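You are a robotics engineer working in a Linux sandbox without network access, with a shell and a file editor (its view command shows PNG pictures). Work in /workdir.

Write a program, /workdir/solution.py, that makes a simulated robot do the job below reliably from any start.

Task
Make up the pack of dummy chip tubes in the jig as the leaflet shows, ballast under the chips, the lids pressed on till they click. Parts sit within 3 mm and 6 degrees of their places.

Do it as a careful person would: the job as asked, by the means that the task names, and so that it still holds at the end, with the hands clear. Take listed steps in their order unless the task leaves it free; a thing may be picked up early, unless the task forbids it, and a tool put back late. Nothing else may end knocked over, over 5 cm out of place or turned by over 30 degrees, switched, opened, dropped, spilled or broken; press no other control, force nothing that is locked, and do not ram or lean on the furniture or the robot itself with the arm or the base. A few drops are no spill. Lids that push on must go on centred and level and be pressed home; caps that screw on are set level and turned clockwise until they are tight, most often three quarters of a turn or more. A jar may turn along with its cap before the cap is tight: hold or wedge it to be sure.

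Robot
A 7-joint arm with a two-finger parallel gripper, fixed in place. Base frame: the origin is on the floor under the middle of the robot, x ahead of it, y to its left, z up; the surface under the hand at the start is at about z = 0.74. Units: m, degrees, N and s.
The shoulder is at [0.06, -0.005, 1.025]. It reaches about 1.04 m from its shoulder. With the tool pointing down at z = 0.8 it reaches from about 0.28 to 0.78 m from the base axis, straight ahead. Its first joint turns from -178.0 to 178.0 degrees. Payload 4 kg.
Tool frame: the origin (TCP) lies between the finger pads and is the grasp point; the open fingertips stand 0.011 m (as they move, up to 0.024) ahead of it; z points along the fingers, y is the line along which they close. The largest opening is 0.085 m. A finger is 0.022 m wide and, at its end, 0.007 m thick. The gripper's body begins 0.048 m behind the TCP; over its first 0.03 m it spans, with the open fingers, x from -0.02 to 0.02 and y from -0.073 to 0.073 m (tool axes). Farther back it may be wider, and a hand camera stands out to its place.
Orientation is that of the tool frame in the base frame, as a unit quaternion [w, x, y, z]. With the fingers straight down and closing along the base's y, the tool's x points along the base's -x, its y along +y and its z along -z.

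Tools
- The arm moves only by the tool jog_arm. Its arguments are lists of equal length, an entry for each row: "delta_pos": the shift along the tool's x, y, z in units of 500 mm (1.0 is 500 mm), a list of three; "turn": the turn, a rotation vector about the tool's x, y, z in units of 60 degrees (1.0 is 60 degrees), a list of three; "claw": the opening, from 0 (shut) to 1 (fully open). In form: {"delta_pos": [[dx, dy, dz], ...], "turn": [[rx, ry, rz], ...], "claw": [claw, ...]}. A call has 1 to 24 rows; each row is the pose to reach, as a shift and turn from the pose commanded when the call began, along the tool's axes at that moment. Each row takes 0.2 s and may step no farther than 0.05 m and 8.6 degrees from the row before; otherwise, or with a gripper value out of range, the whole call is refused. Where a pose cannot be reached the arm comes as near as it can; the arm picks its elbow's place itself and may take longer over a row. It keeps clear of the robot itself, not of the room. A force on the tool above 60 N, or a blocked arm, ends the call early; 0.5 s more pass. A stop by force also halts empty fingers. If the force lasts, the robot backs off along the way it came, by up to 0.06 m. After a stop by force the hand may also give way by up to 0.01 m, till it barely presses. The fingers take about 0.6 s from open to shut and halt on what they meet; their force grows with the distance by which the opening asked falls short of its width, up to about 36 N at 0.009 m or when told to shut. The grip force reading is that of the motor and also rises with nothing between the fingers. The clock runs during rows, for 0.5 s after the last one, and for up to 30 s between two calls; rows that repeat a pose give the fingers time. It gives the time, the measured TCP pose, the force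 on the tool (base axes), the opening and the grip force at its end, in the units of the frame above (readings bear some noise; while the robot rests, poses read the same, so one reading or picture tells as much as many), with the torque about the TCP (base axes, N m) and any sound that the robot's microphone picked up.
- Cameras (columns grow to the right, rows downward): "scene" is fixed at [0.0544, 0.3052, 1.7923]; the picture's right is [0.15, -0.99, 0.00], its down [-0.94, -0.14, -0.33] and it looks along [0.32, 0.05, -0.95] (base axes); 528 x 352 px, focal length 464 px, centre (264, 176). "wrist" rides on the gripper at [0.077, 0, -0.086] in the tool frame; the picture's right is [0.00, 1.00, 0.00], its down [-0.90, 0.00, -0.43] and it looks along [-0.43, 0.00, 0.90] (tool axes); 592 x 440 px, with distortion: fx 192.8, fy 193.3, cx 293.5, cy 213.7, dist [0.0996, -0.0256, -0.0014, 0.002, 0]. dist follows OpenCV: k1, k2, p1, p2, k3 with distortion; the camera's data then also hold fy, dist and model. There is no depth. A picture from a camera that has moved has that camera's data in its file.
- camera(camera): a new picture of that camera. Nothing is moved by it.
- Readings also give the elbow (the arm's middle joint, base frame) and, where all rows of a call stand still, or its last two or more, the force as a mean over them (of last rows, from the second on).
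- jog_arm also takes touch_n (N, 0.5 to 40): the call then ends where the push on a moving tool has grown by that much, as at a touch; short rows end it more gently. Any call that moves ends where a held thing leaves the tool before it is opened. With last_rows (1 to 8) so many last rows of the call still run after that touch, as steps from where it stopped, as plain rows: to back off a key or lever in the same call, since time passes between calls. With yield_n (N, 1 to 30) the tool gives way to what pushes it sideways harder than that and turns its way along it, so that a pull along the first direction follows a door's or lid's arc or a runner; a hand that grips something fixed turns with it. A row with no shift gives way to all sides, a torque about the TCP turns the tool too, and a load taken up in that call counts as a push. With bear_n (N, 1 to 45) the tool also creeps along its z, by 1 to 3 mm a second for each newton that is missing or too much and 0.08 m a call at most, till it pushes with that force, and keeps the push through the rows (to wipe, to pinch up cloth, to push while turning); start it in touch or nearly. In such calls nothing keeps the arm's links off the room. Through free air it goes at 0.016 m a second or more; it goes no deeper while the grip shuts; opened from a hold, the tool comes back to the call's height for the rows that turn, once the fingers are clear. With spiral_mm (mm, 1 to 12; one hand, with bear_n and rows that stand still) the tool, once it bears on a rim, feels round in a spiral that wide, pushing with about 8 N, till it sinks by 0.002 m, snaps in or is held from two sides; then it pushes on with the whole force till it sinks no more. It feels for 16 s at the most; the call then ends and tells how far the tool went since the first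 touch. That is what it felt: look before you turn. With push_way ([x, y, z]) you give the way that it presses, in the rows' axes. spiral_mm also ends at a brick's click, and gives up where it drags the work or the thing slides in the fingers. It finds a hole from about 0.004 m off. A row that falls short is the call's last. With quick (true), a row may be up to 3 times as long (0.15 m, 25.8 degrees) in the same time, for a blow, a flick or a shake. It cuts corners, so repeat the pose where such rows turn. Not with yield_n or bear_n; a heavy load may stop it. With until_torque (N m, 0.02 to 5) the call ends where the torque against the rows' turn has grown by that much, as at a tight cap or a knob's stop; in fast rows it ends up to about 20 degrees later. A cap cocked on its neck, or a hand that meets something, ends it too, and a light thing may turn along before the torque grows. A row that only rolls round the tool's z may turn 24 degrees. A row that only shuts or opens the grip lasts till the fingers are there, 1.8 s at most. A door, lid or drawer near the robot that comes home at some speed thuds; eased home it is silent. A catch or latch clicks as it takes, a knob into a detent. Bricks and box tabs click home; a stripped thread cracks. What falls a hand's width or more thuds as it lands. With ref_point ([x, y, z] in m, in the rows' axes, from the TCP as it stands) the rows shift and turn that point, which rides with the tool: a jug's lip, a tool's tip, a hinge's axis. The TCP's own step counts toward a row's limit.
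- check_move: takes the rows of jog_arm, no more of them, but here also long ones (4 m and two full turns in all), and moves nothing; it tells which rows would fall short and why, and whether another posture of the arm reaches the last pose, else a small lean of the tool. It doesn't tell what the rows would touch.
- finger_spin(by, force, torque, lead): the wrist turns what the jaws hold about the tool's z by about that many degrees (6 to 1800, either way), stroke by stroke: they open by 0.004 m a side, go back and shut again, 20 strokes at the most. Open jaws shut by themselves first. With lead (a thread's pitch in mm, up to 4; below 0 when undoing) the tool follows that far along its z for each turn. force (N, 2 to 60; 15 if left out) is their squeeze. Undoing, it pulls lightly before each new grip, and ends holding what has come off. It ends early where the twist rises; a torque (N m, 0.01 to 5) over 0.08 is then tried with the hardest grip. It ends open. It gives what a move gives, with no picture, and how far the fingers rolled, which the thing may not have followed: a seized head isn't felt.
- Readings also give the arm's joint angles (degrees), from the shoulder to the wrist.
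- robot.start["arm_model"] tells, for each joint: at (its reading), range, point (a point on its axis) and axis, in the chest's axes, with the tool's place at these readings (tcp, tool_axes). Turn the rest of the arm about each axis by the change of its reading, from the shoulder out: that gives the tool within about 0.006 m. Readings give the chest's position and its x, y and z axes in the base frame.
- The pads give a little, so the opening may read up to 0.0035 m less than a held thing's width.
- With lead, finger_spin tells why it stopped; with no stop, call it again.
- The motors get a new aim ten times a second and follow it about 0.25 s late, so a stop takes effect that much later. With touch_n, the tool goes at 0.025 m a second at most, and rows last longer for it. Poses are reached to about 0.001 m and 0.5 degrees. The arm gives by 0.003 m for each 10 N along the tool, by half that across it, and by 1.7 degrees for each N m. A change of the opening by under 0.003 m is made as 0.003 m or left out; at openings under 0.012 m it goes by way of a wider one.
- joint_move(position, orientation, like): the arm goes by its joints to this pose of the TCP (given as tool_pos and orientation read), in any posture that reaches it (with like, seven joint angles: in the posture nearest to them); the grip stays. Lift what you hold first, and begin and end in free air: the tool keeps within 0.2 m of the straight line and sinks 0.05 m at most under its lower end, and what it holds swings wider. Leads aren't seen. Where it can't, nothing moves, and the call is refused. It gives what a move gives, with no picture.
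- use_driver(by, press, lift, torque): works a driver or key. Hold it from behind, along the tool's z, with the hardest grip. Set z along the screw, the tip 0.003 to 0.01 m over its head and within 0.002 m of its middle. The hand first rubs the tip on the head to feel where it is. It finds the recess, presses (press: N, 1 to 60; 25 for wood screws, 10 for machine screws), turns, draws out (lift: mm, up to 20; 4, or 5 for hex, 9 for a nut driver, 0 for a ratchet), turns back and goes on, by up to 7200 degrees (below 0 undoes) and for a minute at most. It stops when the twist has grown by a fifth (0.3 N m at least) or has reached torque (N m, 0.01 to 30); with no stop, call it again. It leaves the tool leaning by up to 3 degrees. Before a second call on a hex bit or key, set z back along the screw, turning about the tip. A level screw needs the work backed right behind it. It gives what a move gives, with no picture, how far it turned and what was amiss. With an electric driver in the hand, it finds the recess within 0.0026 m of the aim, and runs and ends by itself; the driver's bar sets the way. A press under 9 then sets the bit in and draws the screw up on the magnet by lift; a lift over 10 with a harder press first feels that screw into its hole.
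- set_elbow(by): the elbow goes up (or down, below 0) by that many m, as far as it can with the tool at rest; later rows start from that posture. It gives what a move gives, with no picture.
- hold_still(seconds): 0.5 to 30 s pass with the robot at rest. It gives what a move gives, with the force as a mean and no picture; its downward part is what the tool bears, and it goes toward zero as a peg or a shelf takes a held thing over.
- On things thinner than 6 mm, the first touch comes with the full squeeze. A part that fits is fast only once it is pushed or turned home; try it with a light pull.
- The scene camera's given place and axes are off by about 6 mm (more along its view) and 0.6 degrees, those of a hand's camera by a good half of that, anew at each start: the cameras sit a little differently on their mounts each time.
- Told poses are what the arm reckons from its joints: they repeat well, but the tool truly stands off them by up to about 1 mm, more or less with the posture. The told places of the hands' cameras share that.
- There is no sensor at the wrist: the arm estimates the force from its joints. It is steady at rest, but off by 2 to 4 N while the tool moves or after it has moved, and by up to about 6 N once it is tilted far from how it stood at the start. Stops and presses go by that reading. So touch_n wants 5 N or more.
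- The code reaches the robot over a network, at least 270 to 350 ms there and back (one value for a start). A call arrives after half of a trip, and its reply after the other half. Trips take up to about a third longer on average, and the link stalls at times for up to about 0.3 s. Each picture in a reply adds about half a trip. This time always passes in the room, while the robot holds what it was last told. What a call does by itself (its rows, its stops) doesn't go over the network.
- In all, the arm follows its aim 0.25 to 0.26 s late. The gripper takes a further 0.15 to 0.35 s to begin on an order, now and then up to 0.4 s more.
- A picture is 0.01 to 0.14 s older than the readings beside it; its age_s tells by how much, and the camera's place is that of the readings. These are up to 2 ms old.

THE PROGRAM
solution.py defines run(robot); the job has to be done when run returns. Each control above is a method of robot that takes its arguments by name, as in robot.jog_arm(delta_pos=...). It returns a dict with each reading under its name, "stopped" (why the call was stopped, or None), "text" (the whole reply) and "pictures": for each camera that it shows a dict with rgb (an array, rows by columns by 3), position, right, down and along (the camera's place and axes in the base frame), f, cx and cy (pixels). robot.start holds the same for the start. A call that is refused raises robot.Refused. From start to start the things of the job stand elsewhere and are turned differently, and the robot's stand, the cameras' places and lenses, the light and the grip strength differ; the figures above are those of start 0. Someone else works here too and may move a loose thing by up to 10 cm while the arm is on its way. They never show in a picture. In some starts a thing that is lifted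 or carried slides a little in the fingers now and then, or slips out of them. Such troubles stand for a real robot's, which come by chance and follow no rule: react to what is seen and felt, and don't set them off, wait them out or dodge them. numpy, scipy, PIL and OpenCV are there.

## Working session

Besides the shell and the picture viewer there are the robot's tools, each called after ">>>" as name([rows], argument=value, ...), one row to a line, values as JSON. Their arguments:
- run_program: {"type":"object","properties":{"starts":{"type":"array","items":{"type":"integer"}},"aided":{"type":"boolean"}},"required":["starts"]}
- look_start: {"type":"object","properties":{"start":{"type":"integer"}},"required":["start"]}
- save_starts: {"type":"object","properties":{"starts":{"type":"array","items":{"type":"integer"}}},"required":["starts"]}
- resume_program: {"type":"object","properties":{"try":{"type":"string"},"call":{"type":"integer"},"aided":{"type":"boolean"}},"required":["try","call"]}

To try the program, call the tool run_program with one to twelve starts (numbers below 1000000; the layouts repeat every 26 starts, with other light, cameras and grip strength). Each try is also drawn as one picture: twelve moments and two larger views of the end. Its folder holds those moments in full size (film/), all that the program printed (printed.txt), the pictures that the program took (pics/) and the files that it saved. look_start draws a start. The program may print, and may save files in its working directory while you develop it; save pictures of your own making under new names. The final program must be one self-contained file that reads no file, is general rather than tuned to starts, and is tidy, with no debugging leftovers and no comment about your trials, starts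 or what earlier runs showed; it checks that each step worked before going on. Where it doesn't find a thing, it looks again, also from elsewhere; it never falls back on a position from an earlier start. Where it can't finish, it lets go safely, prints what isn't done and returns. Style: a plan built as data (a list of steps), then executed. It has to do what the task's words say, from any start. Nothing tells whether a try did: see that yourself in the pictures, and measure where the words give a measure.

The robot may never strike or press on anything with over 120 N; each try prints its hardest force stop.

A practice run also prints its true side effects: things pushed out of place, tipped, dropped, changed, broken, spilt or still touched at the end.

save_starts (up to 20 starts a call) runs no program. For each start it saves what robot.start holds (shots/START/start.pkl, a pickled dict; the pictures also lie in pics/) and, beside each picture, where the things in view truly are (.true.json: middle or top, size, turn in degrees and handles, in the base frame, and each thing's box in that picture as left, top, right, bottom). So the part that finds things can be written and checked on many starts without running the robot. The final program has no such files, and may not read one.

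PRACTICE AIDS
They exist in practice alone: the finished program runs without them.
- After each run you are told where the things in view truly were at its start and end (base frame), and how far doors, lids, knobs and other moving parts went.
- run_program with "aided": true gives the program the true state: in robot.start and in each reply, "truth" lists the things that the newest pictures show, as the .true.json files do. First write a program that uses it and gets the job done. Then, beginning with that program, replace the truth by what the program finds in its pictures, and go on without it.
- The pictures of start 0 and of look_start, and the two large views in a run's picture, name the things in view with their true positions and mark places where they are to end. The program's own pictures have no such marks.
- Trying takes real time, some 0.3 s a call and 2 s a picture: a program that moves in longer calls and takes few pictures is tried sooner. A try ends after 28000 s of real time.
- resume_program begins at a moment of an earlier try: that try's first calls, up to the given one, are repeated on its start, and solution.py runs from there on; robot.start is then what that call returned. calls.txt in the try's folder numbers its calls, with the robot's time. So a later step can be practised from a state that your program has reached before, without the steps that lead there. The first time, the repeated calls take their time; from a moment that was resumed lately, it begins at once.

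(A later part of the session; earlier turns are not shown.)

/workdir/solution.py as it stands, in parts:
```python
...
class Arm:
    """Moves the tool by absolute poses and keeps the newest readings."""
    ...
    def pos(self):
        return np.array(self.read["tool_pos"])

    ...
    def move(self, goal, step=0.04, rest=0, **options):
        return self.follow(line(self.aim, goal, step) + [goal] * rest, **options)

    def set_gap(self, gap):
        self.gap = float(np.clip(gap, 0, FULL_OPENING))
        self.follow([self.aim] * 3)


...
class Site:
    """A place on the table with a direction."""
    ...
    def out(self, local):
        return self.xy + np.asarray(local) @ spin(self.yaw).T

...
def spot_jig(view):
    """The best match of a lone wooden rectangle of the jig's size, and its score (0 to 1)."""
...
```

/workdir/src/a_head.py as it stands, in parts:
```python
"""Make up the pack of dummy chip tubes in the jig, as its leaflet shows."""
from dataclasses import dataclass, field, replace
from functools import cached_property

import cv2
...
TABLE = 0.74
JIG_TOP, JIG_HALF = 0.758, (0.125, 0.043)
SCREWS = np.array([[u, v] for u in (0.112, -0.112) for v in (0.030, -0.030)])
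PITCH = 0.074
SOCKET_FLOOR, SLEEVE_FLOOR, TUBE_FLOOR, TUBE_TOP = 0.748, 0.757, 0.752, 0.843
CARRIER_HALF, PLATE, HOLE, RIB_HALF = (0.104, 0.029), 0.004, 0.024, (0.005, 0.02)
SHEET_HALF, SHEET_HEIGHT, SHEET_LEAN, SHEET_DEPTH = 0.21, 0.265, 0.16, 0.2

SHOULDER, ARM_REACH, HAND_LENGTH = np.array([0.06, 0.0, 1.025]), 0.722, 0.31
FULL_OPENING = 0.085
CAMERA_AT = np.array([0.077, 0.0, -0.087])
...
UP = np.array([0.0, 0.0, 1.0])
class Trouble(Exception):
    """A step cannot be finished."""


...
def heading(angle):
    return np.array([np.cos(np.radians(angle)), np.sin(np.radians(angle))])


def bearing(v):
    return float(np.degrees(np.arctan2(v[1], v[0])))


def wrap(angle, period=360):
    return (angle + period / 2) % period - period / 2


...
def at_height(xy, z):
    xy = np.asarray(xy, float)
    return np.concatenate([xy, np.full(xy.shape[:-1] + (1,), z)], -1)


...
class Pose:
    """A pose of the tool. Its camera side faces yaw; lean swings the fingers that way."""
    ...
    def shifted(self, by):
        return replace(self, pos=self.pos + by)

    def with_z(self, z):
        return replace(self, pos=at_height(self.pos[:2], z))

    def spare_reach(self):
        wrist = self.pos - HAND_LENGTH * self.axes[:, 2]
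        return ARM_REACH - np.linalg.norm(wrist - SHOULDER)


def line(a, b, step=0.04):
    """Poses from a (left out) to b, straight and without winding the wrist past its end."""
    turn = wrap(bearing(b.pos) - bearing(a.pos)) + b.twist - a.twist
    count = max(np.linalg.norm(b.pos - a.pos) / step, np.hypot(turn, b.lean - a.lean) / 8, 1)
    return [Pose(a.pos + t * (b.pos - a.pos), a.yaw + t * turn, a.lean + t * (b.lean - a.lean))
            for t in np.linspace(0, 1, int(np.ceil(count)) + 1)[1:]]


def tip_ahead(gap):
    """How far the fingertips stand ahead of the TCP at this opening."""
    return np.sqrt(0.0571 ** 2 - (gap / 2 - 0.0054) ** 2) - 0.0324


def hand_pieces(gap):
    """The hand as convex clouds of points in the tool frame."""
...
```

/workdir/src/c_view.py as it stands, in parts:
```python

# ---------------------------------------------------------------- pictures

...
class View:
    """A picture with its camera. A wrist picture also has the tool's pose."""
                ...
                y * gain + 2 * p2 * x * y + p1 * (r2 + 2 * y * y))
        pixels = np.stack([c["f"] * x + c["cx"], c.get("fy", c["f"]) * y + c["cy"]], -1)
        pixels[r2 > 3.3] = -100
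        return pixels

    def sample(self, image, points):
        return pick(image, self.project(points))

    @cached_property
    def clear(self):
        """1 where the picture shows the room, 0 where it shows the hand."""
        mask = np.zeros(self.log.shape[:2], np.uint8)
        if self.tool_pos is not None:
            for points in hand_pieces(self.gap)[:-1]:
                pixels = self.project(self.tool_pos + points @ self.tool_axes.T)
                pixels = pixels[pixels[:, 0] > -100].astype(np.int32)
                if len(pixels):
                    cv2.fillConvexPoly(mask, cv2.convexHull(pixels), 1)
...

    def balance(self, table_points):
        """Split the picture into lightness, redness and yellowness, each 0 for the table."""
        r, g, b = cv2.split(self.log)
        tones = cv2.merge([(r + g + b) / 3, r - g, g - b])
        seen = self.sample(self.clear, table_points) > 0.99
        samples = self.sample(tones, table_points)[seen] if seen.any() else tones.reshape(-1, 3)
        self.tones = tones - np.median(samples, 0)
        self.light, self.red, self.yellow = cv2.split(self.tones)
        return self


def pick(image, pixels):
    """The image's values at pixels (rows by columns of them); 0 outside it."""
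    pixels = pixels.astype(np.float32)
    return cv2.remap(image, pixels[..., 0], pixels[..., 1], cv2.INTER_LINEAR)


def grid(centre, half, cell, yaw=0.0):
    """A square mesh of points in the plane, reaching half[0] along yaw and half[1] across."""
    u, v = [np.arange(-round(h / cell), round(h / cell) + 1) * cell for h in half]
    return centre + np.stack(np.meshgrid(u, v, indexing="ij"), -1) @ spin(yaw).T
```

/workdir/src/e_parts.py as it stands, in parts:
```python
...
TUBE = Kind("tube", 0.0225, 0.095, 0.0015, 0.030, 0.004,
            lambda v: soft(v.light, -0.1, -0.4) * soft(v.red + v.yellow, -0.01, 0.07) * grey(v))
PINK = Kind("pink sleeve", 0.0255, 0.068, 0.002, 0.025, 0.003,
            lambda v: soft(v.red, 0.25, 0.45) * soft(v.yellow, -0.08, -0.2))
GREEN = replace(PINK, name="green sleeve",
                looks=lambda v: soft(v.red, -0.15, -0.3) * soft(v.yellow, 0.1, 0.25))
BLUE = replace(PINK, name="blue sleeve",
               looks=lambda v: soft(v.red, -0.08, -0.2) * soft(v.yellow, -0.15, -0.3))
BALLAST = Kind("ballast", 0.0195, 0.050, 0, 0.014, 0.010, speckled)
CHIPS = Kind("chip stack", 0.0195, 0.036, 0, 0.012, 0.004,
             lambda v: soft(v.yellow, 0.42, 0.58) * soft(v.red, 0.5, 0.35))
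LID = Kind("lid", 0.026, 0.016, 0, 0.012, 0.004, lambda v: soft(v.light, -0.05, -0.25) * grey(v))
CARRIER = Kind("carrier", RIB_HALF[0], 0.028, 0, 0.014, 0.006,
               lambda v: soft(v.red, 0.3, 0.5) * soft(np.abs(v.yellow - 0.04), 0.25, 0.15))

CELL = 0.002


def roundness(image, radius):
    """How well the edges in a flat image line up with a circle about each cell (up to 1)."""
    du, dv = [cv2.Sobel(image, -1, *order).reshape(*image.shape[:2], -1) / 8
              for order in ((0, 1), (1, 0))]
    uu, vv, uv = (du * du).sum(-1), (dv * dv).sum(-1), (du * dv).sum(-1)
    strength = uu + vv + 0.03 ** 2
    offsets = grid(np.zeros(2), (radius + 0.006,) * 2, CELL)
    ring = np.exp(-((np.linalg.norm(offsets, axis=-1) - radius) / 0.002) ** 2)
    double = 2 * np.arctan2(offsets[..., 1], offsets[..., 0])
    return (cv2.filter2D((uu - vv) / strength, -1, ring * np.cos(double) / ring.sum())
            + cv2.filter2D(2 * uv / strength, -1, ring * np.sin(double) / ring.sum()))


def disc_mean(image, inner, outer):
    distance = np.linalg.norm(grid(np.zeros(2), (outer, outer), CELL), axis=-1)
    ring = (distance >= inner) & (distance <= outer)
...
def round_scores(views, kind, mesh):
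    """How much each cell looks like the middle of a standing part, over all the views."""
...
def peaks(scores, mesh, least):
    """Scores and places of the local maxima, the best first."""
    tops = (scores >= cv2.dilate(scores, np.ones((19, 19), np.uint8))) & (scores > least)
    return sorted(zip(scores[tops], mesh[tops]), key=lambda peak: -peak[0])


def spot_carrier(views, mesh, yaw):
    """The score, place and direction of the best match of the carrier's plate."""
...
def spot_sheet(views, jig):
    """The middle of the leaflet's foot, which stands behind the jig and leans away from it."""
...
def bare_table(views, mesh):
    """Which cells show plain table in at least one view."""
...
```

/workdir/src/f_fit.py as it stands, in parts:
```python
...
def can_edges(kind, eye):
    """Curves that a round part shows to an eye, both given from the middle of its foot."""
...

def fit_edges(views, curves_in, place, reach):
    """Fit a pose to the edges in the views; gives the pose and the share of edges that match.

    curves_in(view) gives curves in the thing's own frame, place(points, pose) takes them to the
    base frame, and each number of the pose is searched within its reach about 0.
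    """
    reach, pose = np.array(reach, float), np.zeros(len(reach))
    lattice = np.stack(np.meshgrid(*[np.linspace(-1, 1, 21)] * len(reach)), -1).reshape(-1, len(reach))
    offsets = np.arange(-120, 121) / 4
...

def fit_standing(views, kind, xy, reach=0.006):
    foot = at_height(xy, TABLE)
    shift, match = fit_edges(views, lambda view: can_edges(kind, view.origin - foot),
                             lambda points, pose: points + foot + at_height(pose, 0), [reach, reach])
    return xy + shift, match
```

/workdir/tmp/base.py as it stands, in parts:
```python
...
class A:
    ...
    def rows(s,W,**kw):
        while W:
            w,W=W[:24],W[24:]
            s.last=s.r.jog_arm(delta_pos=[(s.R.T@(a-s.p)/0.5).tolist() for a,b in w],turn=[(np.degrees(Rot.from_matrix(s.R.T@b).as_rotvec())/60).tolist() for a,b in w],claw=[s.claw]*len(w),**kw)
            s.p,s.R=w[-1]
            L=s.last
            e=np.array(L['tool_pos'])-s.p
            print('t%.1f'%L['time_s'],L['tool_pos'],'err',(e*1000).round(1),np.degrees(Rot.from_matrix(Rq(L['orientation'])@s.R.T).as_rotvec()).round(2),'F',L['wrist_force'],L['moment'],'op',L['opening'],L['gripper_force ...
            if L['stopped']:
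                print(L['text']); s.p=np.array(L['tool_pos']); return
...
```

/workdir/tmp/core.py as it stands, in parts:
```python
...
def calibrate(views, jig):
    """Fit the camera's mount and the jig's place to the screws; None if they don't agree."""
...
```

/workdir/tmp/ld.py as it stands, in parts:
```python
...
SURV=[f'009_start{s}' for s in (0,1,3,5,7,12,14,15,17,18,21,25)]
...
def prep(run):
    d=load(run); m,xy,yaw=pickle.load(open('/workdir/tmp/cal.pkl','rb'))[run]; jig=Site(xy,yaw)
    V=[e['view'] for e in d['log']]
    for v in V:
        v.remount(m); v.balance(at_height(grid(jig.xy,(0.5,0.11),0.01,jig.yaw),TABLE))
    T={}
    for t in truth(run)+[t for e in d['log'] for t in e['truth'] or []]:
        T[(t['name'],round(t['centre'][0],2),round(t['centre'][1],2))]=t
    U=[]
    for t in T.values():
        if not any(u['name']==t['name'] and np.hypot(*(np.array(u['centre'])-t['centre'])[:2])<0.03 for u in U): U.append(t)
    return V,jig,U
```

View /workdir/tmp/a.png

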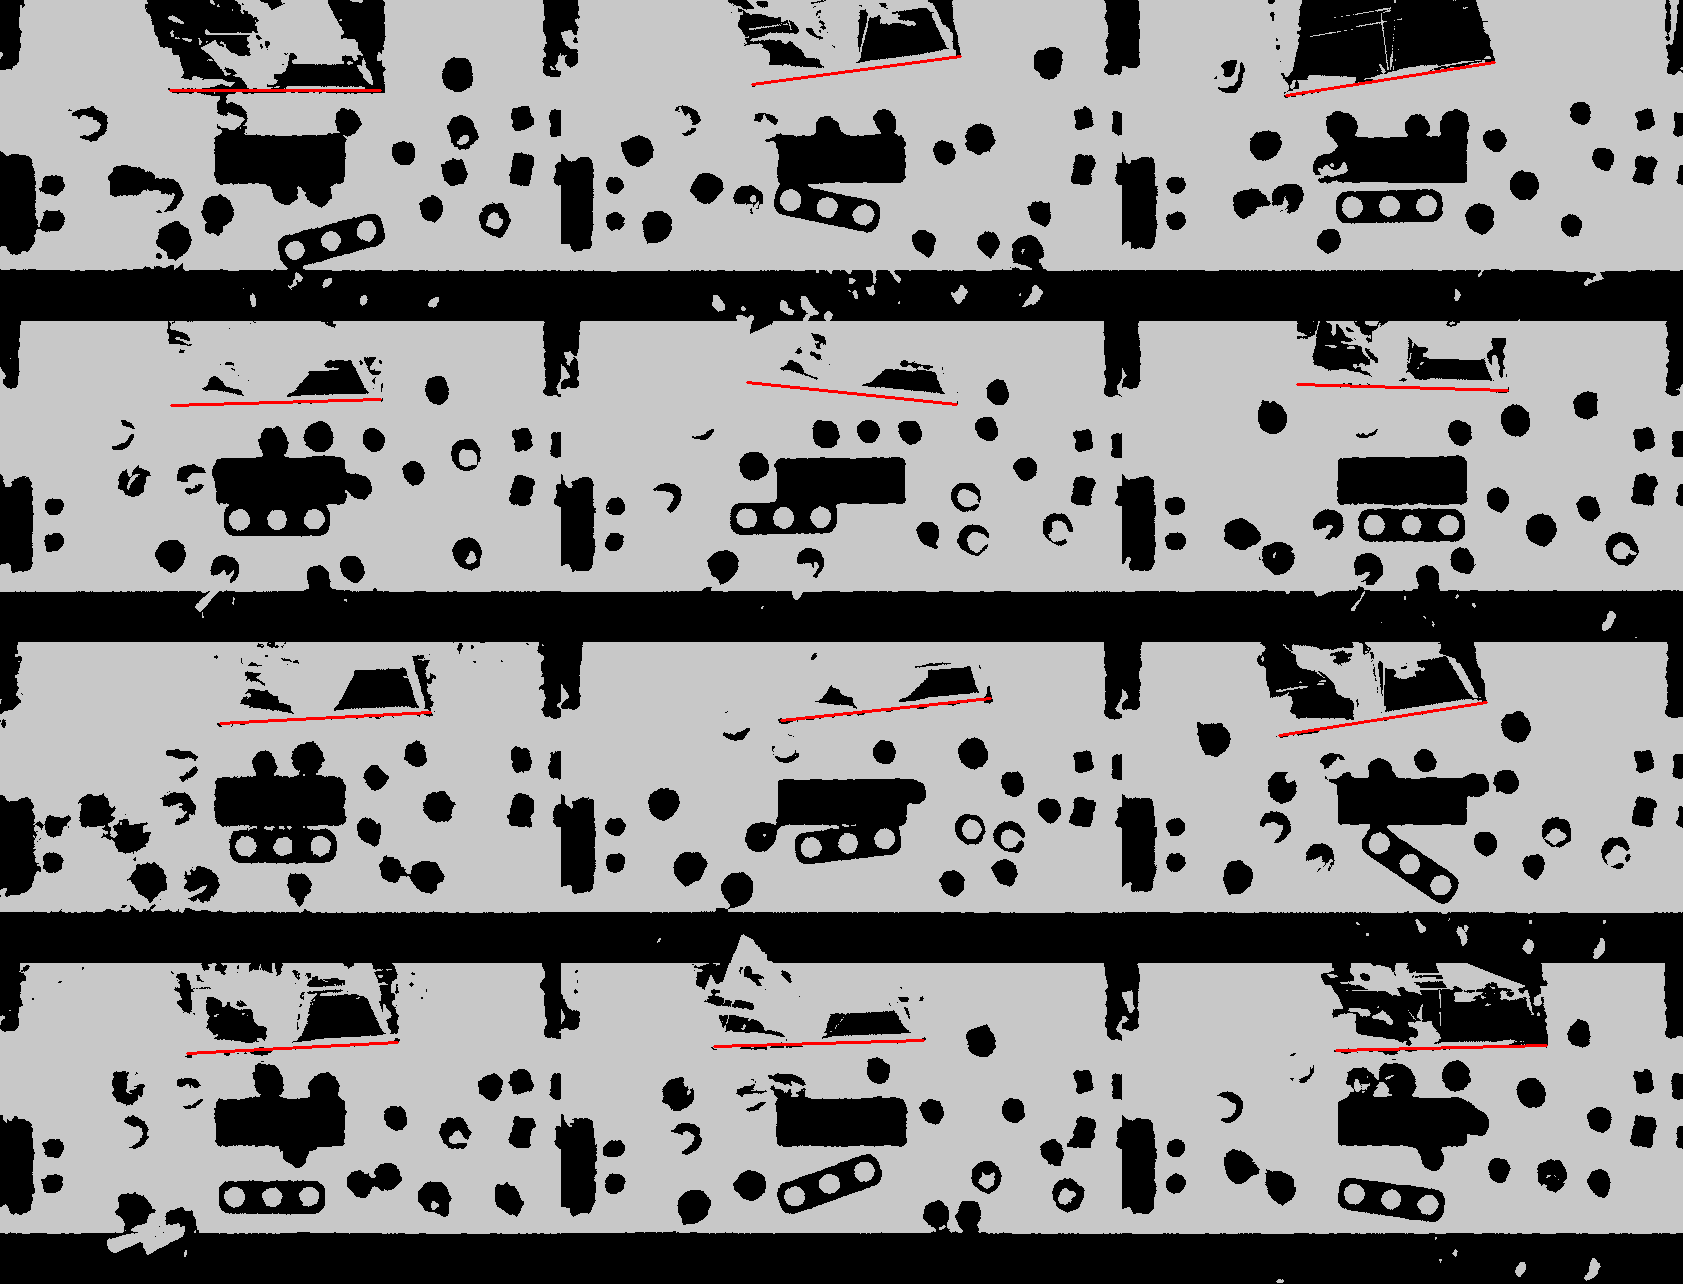

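```bash
cd /workdir && python3 - <<'E'
s=open('src/f_fit.py').read()
a=s.index("def fit_standing")
s=s[:a]+'''def fit_upright(views, part, reach):
    """The part as the views show it, and the match; reach is for x, y and z or the turn."""
    def moved(pose):
        shift = np.r_[pose, 0][:3] * (1, 1, part.kind is not CARRIER)
        return replace(part, foot=part.foot + shift,
                       yaw=part.yaw + (pose[2] if part.kind is CARRIER else 0))

    def place(points, pose):
        return moved(pose).foot + points @ moved(pose).axes.T

    pose, match = fit_edges(views, lambda view: edges(part.kind, (view.origin - part.foot) @ part.axes),
                            place, reach)
    return moved(pose), match
'''
s=s.replace('''def fit_edges(''','''def carrier_edges(eye):
    """Curves that the carrier shows to an eye, both given from the middle of its underside."""
    def outline(xy, outward):
        wall_shows = ((eye[:2] - xy) * outward).sum(-1) > 0
        return [at_height(run, 0 if shows else PLATE) for run, shows in
                zip(np.stack([xy[:-1], xy[1:]], 1), wall_shows)]

    ring, along = heading(np.arange(0, 361, 10.0)).T, np.linspace(-0.075, 0.075, 26)
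    curves = []
    for u in (-PITCH, 0, PITCH):
        curves += outline((u, 0) + HOLE * ring, -ring)
    for side in (1, -1):
        curves += outline(np.c_[along, 0 * along + side * CARRIER_HALF[1]], (0, side))
    return curves


def edges(kind, eye):
    return carrier_edges(eye) if kind is CARRIER else can_edges(kind, eye)


def fit_edges(''')
open('src/f_fit.py','w').write(s)
s=open('src/e_parts.py').read()
s=s.replace('''CELL = 0.002
''','''CELL = 0.002


@dataclass(frozen=True, eq=False)
class Part:
    """An upright part, by the middle of its foot."""
    kind: Kind
    foot: np.ndarray
    yaw: float = 0.0

    @property
    def xy(self):
        return self.foot[:2]

    @property
    def axes(self):
        return Rotation.from_euler("z", self.yaw, degrees=True).as_matrix()
''')
open('src/e_parts.py','w').write(s)
E
cat > src/g_bench.py <<'E'

# ---------------------------------------------------------------- the bench

def box_distance(site, half, top, points):
    flat = np.abs(site.local(points[..., :2])) - half
    return np.maximum(flat.max(-1), points[..., 2] - top)


def part_distance(part, points):
    """Roughly how far points lie outside a part, or the space under it."""
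    kind, site = part.kind, Site(part.xy, part.yaw)
    if kind is CARRIER:
        ribs = [box_distance(Site(site.out([u, 0]), part.yaw), RIB_HALF, part.foot[2] + kind.height, points)
                for u in (PITCH / 2, -PITCH / 2)]
        return np.min(ribs + [box_distance(site, CARRIER_HALF, part.foot[2] + PLATE, points)], 0)
    return np.maximum(np.linalg.norm(points[..., :2] - part.xy, axis=-1) - kind.radius,
                      points[..., 2] - part.foot[2] - kind.height)


def hand_at(pose, gap):
    return pose.pos + hand_cloud(round(gap, 3)) @ pose.axes.T


@lru_cache
def hand_cloud(gap):
    return np.concatenate(hand_pieces(gap))


def grip_pose(part, yaw, lean, rib=0):
    """The pose in which the pads meet a part's top end."""
    kind, (cos, sin) = part.kind, heading(lean)
    above_tip = max(kind.height - kind.grip_depth + 0.008, 0.004 + 0.008 * cos + 0.011 * sin)
    contact = part.foot + part.axes @ (rib * PITCH / 2, 0, above_tip)
    pose = Pose(contact, yaw, lean)
    return pose.shifted((0.008 - tip_ahead(2 * kind.radius)) * pose.axes[:, 2])


@dataclass(frozen=True)
class Grasp:
    part: Part
    yaw: float
    lean: float
    gap: float
    rib: int

    @property
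    def pose(self):
        return grip_pose(self.part, self.yaw, self.lean, self.rib)


class Bench:
    """What is known of the table: the jig, the leaflet, the parts and the free room."""

    def __init__(self, jig, sheet):
        self.jig, self.sheet = jig, sheet
        self.loose, self.fitted = [], []
        self.mesh = grid(jig.xy, WORK_AREA, CELL, jig.yaw)
        self.clutter = np.ones(self.mesh.shape[:2], np.float32)

    def learn(self, views, wanted):
        """Find the loose parts anew; wanted tells how many there are of each kind."""
        bare = bare_table(views, self.mesh).astype(np.uint8)
        top = cv2.morphologyEx(cv2.morphologyEx(bare, cv2.MORPH_OPEN, np.ones((9, 9))),
                               cv2.MORPH_CLOSE, np.ones((81, 81)))
        self.loose = []
        fixed = self.distance(at_height(self.mesh, TABLE))
        standing_room = cv2.erode(top, np.ones((13, 13))) * (fixed > 0.012)
        found = []
        for kind in wanted:
            if kind is CARRIER:
                score, xy, yaw = spot_carrier(views, self.mesh, self.jig.yaw)
                found += [(1.0, Part(kind, at_height(xy, TABLE), yaw))] * int(score > 0.45)
                continue
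            for score, xy in peaks(round_scores(views, kind, self.mesh) * standing_room, self.mesh, 0.2)[:6]:
                part = Part(kind, at_height(xy, TABLE))
                near = [view for view in views if view.shows(part.foot + kind.height * UP)]
                near.sort(key=lambda view: np.linalg.norm(view.origin - part.foot))
                part, match = fit_upright(near[:4], part, (0.008, 0.008))
                found.append((score * match, part))
        for merit, part in sorted(found, key=lambda item: -item[0]):
            missing = wanted[part.kind] > sum(other.kind is part.kind for other in self.loose)
            if missing and merit > 0.06 and self.distance(part.foot) > part.kind.radius - 0.008:
                self.loose.append(part)
        unknown = (bare == 0) & (self.distance(at_height(self.mesh, TABLE)) > 0.012)
        unknown = cv2.morphologyEx(unknown.astype(np.uint8), cv2.MORPH_OPEN, np.ones((5, 5)))
        self.clutter = cv2.distanceTransform(1 - unknown, cv2.DIST_L2, 5) * CELL

    def distance(self, points, but=None):
        """How far points lie from the jig, the leaflet and the parts."""
        u, v = np.moveaxis(self.sheet.local(points[..., :2]), -1, 0)
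        rise = points[..., 2] - TABLE
        face = (rise * SHEET_LEAN + v * SHEET_HEIGHT) / np.hypot(SHEET_LEAN, SHEET_HEIGHT)
        sheet = np.max([np.abs(u) - SHEET_HALF, face, rise - SHEET_HEIGHT, -v - SHEET_DEPTH], 0)
        parts = [part_distance(part, points) for part in self.loose + self.fitted if part is not but]
        return np.min([sheet, box_distance(self.jig, JIG_HALF, JIG_TOP, points)] + parts, 0)

    def clutter_distance(self, points):
        """How far points lie from strange low things and from the table's edge."""
        cells = (self.jig.local(points[:, :2]) + WORK_AREA)[:, ::-1] / CELL
        return np.maximum(pick(self.clutter, cells[None])[0], points[:, 2] - TABLE - 0.035)

    def rate(self, grasp):
        """How good a grasp is; None if the hand does not fit or reach."""
        pose = grasp.pose
        raised = pose.shifted((CARRY_LEVEL - TABLE) * UP)
        if min(pose.spare_reach(), raised.spare_reach()) < 0 or abs(pose.twist) > 125:
            return None
        points = hand_at(pose, grasp.gap)
        room = self.distance(points, but=grasp.part).min()
        if min(room, part_distance(grasp.part, points).min(), points[:, 2].min() - TABLE) < 0.002:
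            return None
        slack = grasp.gap / 2 - grasp.part.kind.radius
        return (1000 * min(room, 0.007) + 200 * min(room, 0.02) + 400 * slack
                + 300 * min(self.clutter_distance(points).min(), 0.012)
                - 4 * (grasp.lean > 0) - grasp.lean / 10 - abs(pose.twist - 30) / 100)

    def best_grasp(self, parts):
        """The best way to take one of these parts, or None."""
        rated = []
        for part in parts:
            if part.kind is CARRIER:
                turns = [(part.yaw + turn, rib) for turn in (90, -90) for rib in (1, -1)]
            else:
                turns = [(bearing(part.xy) + twist, 0) for twist in range(-120, 121, 10)]
            for (yaw, rib), lean, slack in product(turns, LEANS, (0.009, 0.005)):
                if lean == 0 or abs(wrap(yaw - bearing(part.xy))) < 65:
                    grasp = Grasp(part, yaw, lean, 2 * (part.kind.radius + slack), rib)
                    rated.append((self.rate(grasp), grasp))
        rated = [item for item in rated if item[0] is not None]
        return max(rated, key=lambda item: item[0])[1] if rated else None

    def free_place(self, grasp):
        """The grasp moved to a roomy place, from which its part can be taken from straight above."""
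        spots = at_height(self.mesh[::10, ::10].reshape(-1, 2), TABLE)
        size = CARRIER_HALF[0] if grasp.part.kind is CARRIER else grasp.part.kind.radius
        room = np.minimum(self.distance(spots), self.clutter_distance(spots)) - size
        merit = np.minimum(room, 0.04) - 0.04 * np.linalg.norm(spots - grasp.part.foot, axis=1)
        for index in np.argsort(-merit):
            spot = spots[index]
            upright = Pose(spot + (CARRY_LEVEL - TABLE + 0.1) * UP, 0)
            if room[index] > 0.012 and upright.spare_reach() > 0.005:
                turn = bearing(spot) - bearing(grasp.part.xy)
                moved = replace(grasp, part=Part(grasp.part.kind, spot, grasp.part.yaw + turn),
                                yaw=grasp.yaw + turn)
                if self.rate(moved) is not None:
                    return moved
        raise Trouble("there is no free place on the table")
E
cat > src/h_job.py <<'E'

# ---------------------------------------------------------------- the work

@dataclass(frozen=True)
class Hold:
    """A part in the fingers: its foot in the tool frame, and the lean that sets it upright."""
    grasp: Grasp
    foot: np.ndarray
    lean: float

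    @property
    def kind(self):
        return self.grasp.part.kind

    def pose_for(self, foot, yaw):
        pose = Pose(foot, yaw, self.lean)
        return pose.shifted(-pose.axes @ self.foot)


class Job:
    def __init__(self, robot):
        self.robot, self.arm = robot, Arm(robot)
        self.mount, self.bench, self.hold = np.zeros(6), None, None

    # -------- looking

    def look(self):
        picture = self.robot.camera(camera="wrist")["pictures"]["wrist"]
        view = View(picture, self.arm.pos, self.arm.read["opening"], self.mount)
        return view.balance(self.bench.jig) if self.bench else view

    def viewpoint(self, xy, z, yaw, lean=0):
        """A pose with the camera as nearly over xy as the arm's reach and the leaflet allow."""
        for back, rise, more in product(np.arange(0, 0.4, 0.02), (0, 0.04, 0.08), (0, 10, 20)):
            pose = Pose(at_height(xy - back * heading(bearing(xy)), z + rise), yaw, lean + more)
            pose = pose.shifted(-at_height((pose.axes @ CAMERA_AT)[:2], 0))
            if pose.spare_reach() > 0 and self.is_free([pose]):
                return pose
        raise Trouble("there is no place to look from")

    def find_jig(self):
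        """Find the jig and the leaflet, and calibrate the hand's camera on the jig's screws."""
        pictures = self.robot.start["pictures"]
        spotted = [spot_jig(View(pictures["scene"])), spot_jig(View(pictures["wrist"], self.arm.pos))]
        self.arm.move(self.arm.aim.with_z(HIGH))
        for turn in (30, 60, 0, -30, 90, -60):
            self.arm.move(Pose(at_height(0.55 * heading(turn), HIGH), turn, 20), rest=3)
            spotted.append(spot_jig(self.look()))
            score, jig = max(spotted, key=lambda item: item[0])
            if score < 0.65:
                continue
            views = []
            self.arm.move(Pose(at_height(jig.out([0, 0.1]), HIGH), jig.yaw))
            for turn, u, v, z in CALIBRATION_VIEWS:
                self.arm.move(self.viewpoint(jig.out([u, v]), z, jig.yaw + turn), rest=3)
                views.append(self.look())
            result = calibrate(views, jig)
            if result:
                self.mount, jig = result
                self.bench = Bench(jig, spot_sheet([view.balance(jig) for view in views], jig))
                return views
            spotted = []
            self.arm.move(self.arm.aim.with_z(HIGH))
        raise Trouble("the jig was not found")

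    def survey(self, steps, views=(), shift=0.0):
        """Look the table over for the parts that these steps need."""
        views = list(views)
        for u, v, lean in SURVEY_VIEWS:
            xy = self.bench.jig.out([u + shift, v + shift / 2])
            self.travel(self.viewpoint(xy, 0.96, bearing(xy), lean))
            views.append(self.look())
        self.bench.learn(views, Counter(step.kind for step in steps))

    # -------- moving

    def is_free(self, poses):
        if not self.bench:
            return True
        points = np.concatenate([hand_at(pose, self.arm.gap) for pose in poses])
        return self.bench.distance(points).min() > 0.005

    def level(self):
        """The least height of the TCP at which the hand and its load pass over all parts."""
        if not self.hold:
            return CARRY_LEVEL + tip_ahead(0)
        return self.hold.pose_for(CARRY_LEVEL * UP, 0).pos[2]

    def go(self, poses):
        if not self.arm.follow(poses):
            raise Mishap(f"the arm was stopped: {self.arm.read['stopped']}")

    def travel(self, goal):
        """Go up, across and down to a pose, round the leaflet if it is in the way."""
        start, level = self.arm.aim, self.level()
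        up, over = [pose.with_z(max(pose.pos[2], level)) for pose in (start, goal)]
        for back, rise in product(np.arange(0, 0.3, 0.04), (0, 0.06)):
            stops = [up] + [pose.shifted(at_height(-back * heading(bearing(pose.pos)), rise))
                            for pose in (up, over) if back or rise] + [over]
            across = sum((line(a, b) for a, b in zip(stops, stops[1:])), [])
            if self.is_free(across):
                return self.go(line(start, up, 0.025) + across + line(over, goal) + [goal] * 3)
        raise Trouble("there is no free way for the hand")

    def lower(self, drop, step=0.005, touch=8):
        """Go straight down; True if something stopped the tool on the way."""
        return not self.arm.move(self.arm.aim.shifted(-drop * UP), step, touch_n=touch)

    def held_foot(self):
        return self.arm.pos + self.arm.axes @ self.hold.foot

    # -------- taking and setting down

    def grab(self, grasp):
        """Look at the part from close by and shut the fingers on it."""
        arm, bench, kind = self.arm, self.bench, grasp.part.kind
        arm.gap = grasp.gap
        self.travel(grasp.pose.with_z(self.level()))
        view = self.look()
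        part, match = fit_upright([view], grasp.part, (0.008, 0.008, 5)[:3 if kind is CARRIER else 2])
        self.note("see", kind.name, match, part.foot - grasp.part.foot)
        if match < 0.2:
            raise Mishap(f"the {kind.name} is not where it was")
        bench.loose[bench.loose.index(grasp.part)] = part
        grasp = replace(grasp, part=part, yaw=grasp.yaw + part.yaw - grasp.part.yaw)
        pose = grasp.pose
        above = pose.with_z(arm.aim.pos[2])
        self.go(line(arm.aim, above) + [above])
        if self.lower(above.pos[2] - pose.pos[2]):
            raise Mishap(f"the hand met something on its way to the {kind.name}")
        self.go([pose] * 2)
        arm.set_gap(2 * kind.radius - kind.squeeze)
        if not 0.001 < arm.read["opening"] - arm.gap < kind.squeeze + 0.002:
            raise Mishap(f"the fingers missed the {kind.name}")
        bench.loose.remove(part)
        foot = (part.foot - arm.pos) @ arm.axes
        foot[1] = ((part.foot - pose.pos) @ pose.axes)[1]
        self.hold = Hold(grasp, foot, grasp.lean)
        self.note("held", foot, arm.read["opening"], arm.read["gripper_force"])
        self.look()

    def let_go(self):
        self.arm.set_gap(self.hold.grasp.gap)
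        self.hold = None

    def set_down(self):
        """Stand the held part on a free place."""
        place = self.bench.free_place(self.hold.grasp)
        self.travel(self.hold.pose_for(place.part.foot + 0.03 * UP, place.yaw))
        self.look()
        self.lower(0.034, 0.003)
        self.let_go()
        self.bench.loose.append(place.part)

    def fetch(self, kind):
        """Take a part from straight above; one that is hard to reach is first set down nearer."""
        for _ in range(5):
            grasp = self.bench.best_grasp([part for part in self.bench.loose if part.kind is kind])
            if not grasp:
                raise Mishap(f"no {kind.name} was found that the hand can take")
            self.note("grasp", kind.name, grasp.part.xy, grasp.pose.twist, grasp.lean, grasp.gap, self.bench.rate(grasp))
            self.grab(grasp)
            if grasp.lean == 0:
                return
            self.set_down()
        raise Mishap(f"the {kind.name} could not be taken from above")

    def check_hold(self, view):
        hold = self.hold
        turn = Pose(0, hold.grasp.yaw, hold.lean).axes.T @ hold.grasp.part.axes

        def place(points, pose):
            tilt = Rotation.from_euler("y", pose[2], degrees=True).as_matrix()
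            local = (hold.foot + points @ turn.T) @ tilt.T + (pose[0], 0, pose[1])
            return view.tool_pos + local @ view.tool_axes.T

        eye = ((view.origin - view.tool_pos) @ view.tool_axes - hold.foot) @ turn
        pose, match = fit_edges([view], lambda _: edges(hold.kind, eye), place, (0.008, 0.008, 8))
        self.note("hold", pose * (1000, 1000, 1), match)

    # -------- fitting

    def tube_tops(self, view, sockets):
        """The middles of the tubes' mouths."""
        places = []
        for socket in sockets:
            tube = Part(TUBE, at_height(self.bench.jig.out([socket * PITCH, 0]), SOCKET_FLOOR))
            seen, match = fit_upright([view], tube, (0.004, 0.004))
            self.note("tube", (seen.xy - tube.xy) * 1000, match)
            places.append(seen.xy)
        return np.array(places)

    def insert(self, step):
        """Bring the held part into its seat and let go of it."""
        arm, jig, kind = self.arm, self.bench.jig, step.kind
        xy, yaw = jig.out([step.socket * PITCH, 0]), jig.yaw - 90 * (kind is CARRIER)
        for _ in range(4):
            self.travel(self.viewpoint(xy, self.level(), yaw))
            view = self.look()
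            self.check_hold(view)
            aim, turn = xy, 0
            if kind is CARRIER:
                tops = self.tube_tops(view, (1, 0, -1))
                aim, turn = tops.mean(0), wrap(bearing(tops[0] - tops[2]) - jig.yaw)
            elif kind is not TUBE:
                aim = self.tube_tops(view, [step.socket])[0]
            goal = self.hold.pose_for(at_height(aim, step.rim + 0.012), yaw + turn)
            self.travel(goal)
            for height in (0.007, 0.003):
                miss = at_height(aim, step.rim + height) - self.held_foot()
                self.note("miss", miss * 1000)
                self.go([arm.aim.shifted(miss)] * 4)
            self.note("miss", (at_height(aim, step.rim + height) - self.held_foot()) * 1000)
            tips = arm.pos[2] - tip_ahead(arm.read["opening"])
            drop = self.held_foot()[2] - step.seat + 0.004
            if step.falls:
                drop = min(drop, tips - TUBE_TOP - 0.002)
            touched = self.lower(0.012, 0.0015)
            self.note("entry", touched, (self.held_foot() - at_height(aim, step.rim)) * 1000, arm.read["wrist_force"])
            touched = touched or self.lower(drop - 0.012, 0.004)
            self.note("down", touched, (self.held_foot() - at_height(aim, step.seat)) * 1000, arm.read["wrist_force"])
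            if self.held_foot()[2] < step.rim - 0.005:
                self.let_go()
                return Part(kind, at_height(aim, step.seat), jig.yaw)
        raise Mishap(f"the {kind.name} does not go into its place")

    def press(self, lid):
        """Press a lid home with the fingertips."""
        arm = self.arm
        top = lid.foot + (LID.height + tip_ahead(0.02)) * UP
        self.go(line(arm.aim, arm.aim.with_z(top[2] + 0.01)))
        arm.set_gap(0.02)
        self.go([replace(arm.aim, pos=top + 0.004 * UP)] * 3)
        arm.heard = ""
        self.lower(0.025, 0.001, 30)
        self.note("press", arm.heard, arm.pos - top, arm.read["wrist_force"])

    def do(self, step):
        self.fetch(step.kind)
        part = self.insert(step)
        if step.kind is LID:
            self.press(part)
        self.arm.gap = max(self.arm.gap, 0.05) if step.kind is LID else self.arm.gap
        self.travel(self.arm.aim.with_z(self.level() + 0.02))
        self.look()
        self.bench.fitted.append(part)

    def note(self, *words):
        pass


def run(robot):
    job, steps = Job(robot), list(PLAN)
    job.survey(steps, job.find_jig())
    mishaps = 0
    while steps and mishaps < 4:
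        try:
            job.do(steps[0])
            steps.pop(0)
        except Mishap as mishap:
            print(mishap)
            mishaps += 1
            if job.hold and job.arm.read["opening"] > job.arm.gap + 0.001:
                job.set_down()
            job.hold = None
            job.arm.set_gap(job.arm.gap + 0.01)
            job.survey(steps)
    job.travel(job.arm.aim.with_z(1.0))
E
cat > src/f_plan.py <<'E'

# ---------------------------------------------------------------- the plan

@dataclass(frozen=True)
class Step:
    """Fit a part at a socket (1 is left, -1 right): its foot passes a rim and ends on a seat."""
    kind: Kind
    socket: int
    rim: float
    seat: float
    falls: bool = False


SOCKETS = (1, 0, -1)
PLAN = ([Step(TUBE, socket, JIG_TOP, 0.748) for socket in SOCKETS]
        + [Step(kind, socket, TUBE_TOP, 0.757) for kind, socket in zip((PINK, GREEN, BLUE), SOCKETS)]
        + [Step(BALLAST, socket, TUBE_TOP, 0.752, falls=True) for socket in SOCKETS]
        + [Step(CHIPS, socket, TUBE_TOP, 0.802, falls=True) for socket in SOCKETS]
        + [Step(CARRIER, 0, TUBE_TOP, 0.825, falls=True)]
        + [Step(LID, socket, TUBE_TOP, 0.831) for socket in SOCKETS])

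# Where the camera is put, along and across the jig: with a turn and a height, or with a lean.
CALIBRATION_VIEWS = [(0, 0.06, 0, 0.93), (-45, -0.02, -0.03, 0.96), (-90, 0, -0.04, 0.92),
                     (-90, 0.12, -0.02, 0.96), (-180, -0.06, 0, 0.93)]
SURVEY_VIEWS = ([(u, 0.12, 10) for u in (0.36, 0.18, 0, -0.18, -0.36)]
                + [(u, -0.08, 20) for u in (-0.36, -0.18, 0, 0.18, 0.36)])
E
python3 - <<'E'
s=open('/workdir/src/a_head.py').read()
s=s.replace("from dataclasses import dataclass, field, replace\nfrom functools import cached_property\n","from collections import Counter\nfrom dataclasses import dataclass, replace\nfrom functools import cached_property, lru_cache\nfrom itertools import product\n")
s=s.replace("\nSHOULDER,","WORK_AREA = (0.56, 0.32)\nCARRY_LEVEL, HIGH = 0.868, 1.06\nLEANS = (0, 10, 20, 30, 40, 50, 58)\n\nSHOULDER,",1)
s=s.replace('''    """A step cannot be finished."""
''','''    """The job cannot go on."""


class Mishap(Exception):
    """A step went wrong, but may work after a fresh look."""
''')
s=s.replace("JIG_TOP, JIG_HALF = 0.758","JIG_TOP, JIG_HALF = 0.757")
open('/workdir/src/a_head.py','w').write(s)
s=open('/workdir/src/c_view.py').read()
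s=s.replace("def balance(self, table_points):","def balance(self, jig):")
s=s.replace("        seen = self.sample(self.clear, table_points)","        table_points = at_height(grid(jig.xy, (0.5, 0.11), 0.01, jig.yaw), TABLE)\n        seen = self.sample(self.clear, table_points)")
s=s.replace('''    @cached_property
    def clear''','''    def shows(self, point):
        return self.sample(self.clear, point[None, None])[0, 0] > 0.9

    @cached_property
    def clear''')
open('/workdir/src/c_view.py','w').write(s)
s=open('/workdir/tmp/ld.py').read().replace("v.balance(at_height(grid(jig.xy,(0.5,0.11),0.01,jig.yaw),TABLE))","v.balance(jig)");open('/workdir/tmp/ld.py','w').write(s)
E
cat > src/z_dev.py <<'E'


import pickle, sys, traceback
np.set_printoptions(suppress=True, precision=4, linewidth=170)
LOG=[]; NOTES=open('notes.txt','w'); JOBS=[]
def _note(self,*w):
    print('t%.0f'%self.arm.read['time_s'],*[round(x,4) if isinstance(x,float) else x for x in w],file=NOTES,flush=True)
Job.note=_note
def _look(self):
    if not JOBS: JOBS.append(self)
    r=self.robot.camera(camera='wrist'); p=r['pictures']['wrist']; h=self.hold
    f=sys._getframe(1); g=f.f_locals.get('grasp'); st=f.f_locals.get('step')
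    LOG.append(dict(tag=f.f_code.co_name,t=self.arm.read['time_s'],pic={**p,'rgb':cv2.imencode('.png',p['rgb'])[1]},tool=self.arm.pos,truth=r.get('truth'),gap=self.arm.read['opening'],
        hold=h and (h.kind.name,h.foot,h.lean,h.grasp.yaw,h.grasp.part.yaw),grasp=g and (g.part.kind.name,g.part.foot,g.part.yaw,g.yaw,g.lean),step=st and (st.kind.name,st.socket)))
    self.note('pic',len(LOG)-1,LOG[-1]['tag'])
    view=View(p,self.arm.pos,self.arm.read['opening'],self.mount)
    return view.balance(self.bench.jig) if self.bench else view
Job.look=_look
_follow=Arm.follow
def follow(self,poses,**o):
    ok=_follow(self,poses,**o)
    if not ok and 'as much as was asked' not in self.read['stopped'] or self.read.get('heard'):
        print('t%.0f'%self.read['time_s'],'STOP/HEARD',self.read['stopped'],self.read.get('heard'),self.pos,self.read['opening'],file=NOTES,flush=True)
    return ok
Arm.follow=follow
_run=run
def run(robot):
    try: _run(robot)
    except Exception: traceback.print_exc(file=sys.stdout)
    j=JOBS[0]
    pickle.dump(dict(log=LOG,mount=j.mount,jig=j.bench and (j.bench.jig.xy,j.bench.jig.yaw),sheet=j.bench and (j.bench.sheet.xy,j.bench.sheet.yaw)),open('log.pkl','wb'))
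E
cat > mk.sh <<'E'
cd /workdir; cat src/[a-z]_*.py > solution.py; python3 -m py_compile solution.py; python3 -m pyflakes solution.py 2>/dev/null; wc -l solution.py
E
sh mk.sh
cat > tmp/t_plan.py <<'E'
from ld import *
for run in SURV:
    V,jig,T=prep(run); b=Bench(jig,spot_sheet(V[:6],jig)); t0=time.time(); b.learn(V,Counter(s.kind for s in PLAN)); t1=time.time()
    err=max(min(np.linalg.norm(p.xy-t['centre'][:2]) for t in T) for p in b.loose); out=[]; n=len(b.loose)
    for st in PLAN:
        for it in range(3):
            g=b.best_grasp([p for p in b.loose if p.kind is st.kind])
            if not g: out.append(st.kind.name[:2]+':NONE'); break
            room=b.distance(hand_at(g.pose,g.gap),but=g.part).min()
            if g.lean or room<0.007 or g.gap<2*g.part.kind.radius+0.015: out.append('%s:L%d,r%.0f,s%.0f'%(st.kind.name[:2],g.lean,room*1000,(g.gap/2-g.part.kind.radius)*1000))
            b.loose.remove(g.part)
            if g.lean==0: break
            b.loose.append(b.free_place(g).part)
        b.fitted.append(Part(st.kind,at_height(jig.out([st.socket*PITCH,0]),st.seat),jig.yaw))
    print(run[9:],n,'err %.3f'%err,'%.1f %.1f'%(t1-t0,time.time()-t1),*out)
E
cd tmp && python3 t_plan.py
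```

```text
1084 solution.py
0 16 err 0.002 6.9 4.5 tu:L10,r64,s9 li:L20,r72,s9
1 16 err 0.003 6.9 4.5 tu:L20,r46,s9 pi:L20,r47,s9 li:L10,r99,s9
3 16 err 0.002 7.0 4.7 tu:L50,r26,s9 pi:L20,r27,s9 gr:L10,r23,s9 bl:L10,r99,s9 ch:L10,r85,s9
5 16 err 0.003 6.8 4.4 tu:L30,r23,s9 bl:L10,r109,s9
7 16 err 0.003 6.9 4.6 tu:L20,r64,s9 tu:L30,r57,s9 ch:L10,r20,s9
12 16 err 0.003 6.7 4.5 tu:L20,r21,s9 pi:L20,r29,s9 gr:L40,r54,s9 ba:L10,r68,s9
14 16 err 0.004 6.9 4.4 tu:L10,r50,s9 ch:L10,r60,s9
15 16 err 0.002 6.6 4.5 tu:L10,r40,s9 tu:L20,r34,s9 pi:L10,r51,s9
17 16 err 0.003 6.5 4.6 tu:L10,r35,s9 tu:L10,r22,s9 pi:L40,r40,s9 gr:L20,r54,s9 bl:L10,r138,s9 li:L10,r41,s9
18 16 err 0.004 6.1 4.3 tu:L10,r46,s9 tu:L20,r25,s9 gr:L30,r61,s9 li:L0,r6,s9
21 16 err 0.013 6.6 4.8 tu:L10,r27,s9 tu:L10,r21,s9 tu:L10,r46,s9 bl:L20,r72,s9 li:L10,r47,s9
25 16 err 0.004 6.6 5.1 tu:L10,r25,s9 tu:L20,r42,s9 tu:L20,r40,s9 bl:L10,r133,s9 ch:L10,r27,s9
```

>>> run_program(starts=[0,3], aided=true)

```text
start 0: the program ran to its end; ended at 799 s after 372 calls; force stops 0; side effects: none; picture: runs/010_start0/film.png
truly, at the start (base frame, m): plain tube middle [0.233, 0.667, 0.787], turned 154.0 degrees; pink sleeve middle [0.19, 0.388, 0.774], turned 117.0 degrees; ballast weight middle [0.597, 0.308, 0.765], turned 108.0 degrees; fake chip stack middle [0.412, 0.3, 0.758], turned 131.0 degrees; plain tube middle [0.437, 0.474, 0.787], turned 173.0 degrees; green sleeve middle [0.199, 0.539, 0.774], turned -156.0 degrees; ballast weight middle [0.675, 0.088, 0.765], turned 56.0 degrees; fake chip stack middle [0.632, 0.187, 0.758], turned 93.0 degrees; plain tube middle [0.242, 0.464, 0.787], turned -124.0 degrees; blue sleeve middle [0.291, 0.366, 0.774], turned -95.0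 degrees; ballast weight middle [0.458, 0.25, 0.765], turned 138.0 degrees; fake chip stack middle [0.593, 0.069, 0.758], turned -115.0 degrees; tube carrier middle [0.409, 0.167, 0.754], turned 150.0 degrees; tube lid middle [0.668, -0.034, 0.748], turned -162.0 degrees; tube lid middle [0.82, 0.219, 0.748], turned -61.0 degrees; tube lid middle [0.742, 0.134, 0.748], turned -154.0 degrees
truly, at the end (base frame, m): pink sleeve middle [0.398, 0.404, 0.791], turned 158.0 degrees; green sleeve middle [0.45, 0.352, 0.791], turned -119.0 degrees; blue sleeve middle [0.503, 0.299, 0.791], turned -45.0 degrees; tube carrier middle [0.451, 0.352, 0.839], turned 135.0 degrees; tube lid middle [0.451, 0.352, 0.839], turned -54.0 degrees; tube lid middle [0.503, 0.3, 0.839], turned 30.0 degrees; tube lid middle [0.398, 0.404, 0.839], turned -59.0 degrees; tube pack leaflet middle [0.61, 0.52, 0.873], turned -46.0 degrees
the fingers missed the blue sleeve

start 3: the program ran to its end; ended at 784 s after 381 calls; force stops 0; side effects: none; picture: runs/010_start3/film.png
truly, at the start (base frame, m): plain tube middle [0.591, 0.409, 0.787], turned -166.0 degrees; pink sleeve middle [0.695, 0.457, 0.774], turned 5.0 degrees; ballast weight middle [0.706, -0.005, 0.765], turned -96.0 degrees; fake chip stack middle [0.735, 0.153, 0.758], turned 163.0 degrees; plain tube middle [0.651, 0.331, 0.787], turned -3.0 degrees; green sleeve middle [0.735, 0.305, 0.774], turned 136.0 degrees; ballast weight middle [0.507, 0.328, 0.765], turned 94.0 degrees; fake chip stack middle [0.758, -0.173, 0.758], turned -120.0 degrees; plain tube middle [0.829, 0.53, 0.787], turned -163.0 degrees; blue sleeve middle [0.58, 0.49, 0.774], turned 15.0 degrees; ballast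 weight middle [0.537, -0.155, 0.765], turned 75.0 degrees; fake chip stack middle [0.669, -0.218, 0.758], turned 159.0 degrees; tube carrier middle [0.575, 0.206, 0.754], turned -89.0 degrees; tube lid middle [0.739, 0.076, 0.748], turned 163.0 degrees; tube lid middle [0.617, -0.062, 0.748], turned -129.0 degrees; tube lid middle [0.553, 0.026, 0.748], turned 161.0 degrees
truly, at the end (base frame, m): pink sleeve middle [0.668, 0.254, 0.791], turned 32.0 degrees; green sleeve middle [0.668, 0.181, 0.791], turned 173.0 degrees; blue sleeve middle [0.668, 0.106, 0.791], turned 34.0 degrees; tube carrier middle [0.668, 0.18, 0.839], turned -90.0 degrees; tube lid middle [0.668, 0.106, 0.839], turned -93.0 degrees; tube lid middle [0.668, 0.254, 0.839], turned -64.0 degrees; tube lid middle [0.668, 0.18, 0.839], turned -112.0 degrees; tube pack leaflet middle [0.922, 0.222, 0.873], turned -80.0 degrees
```

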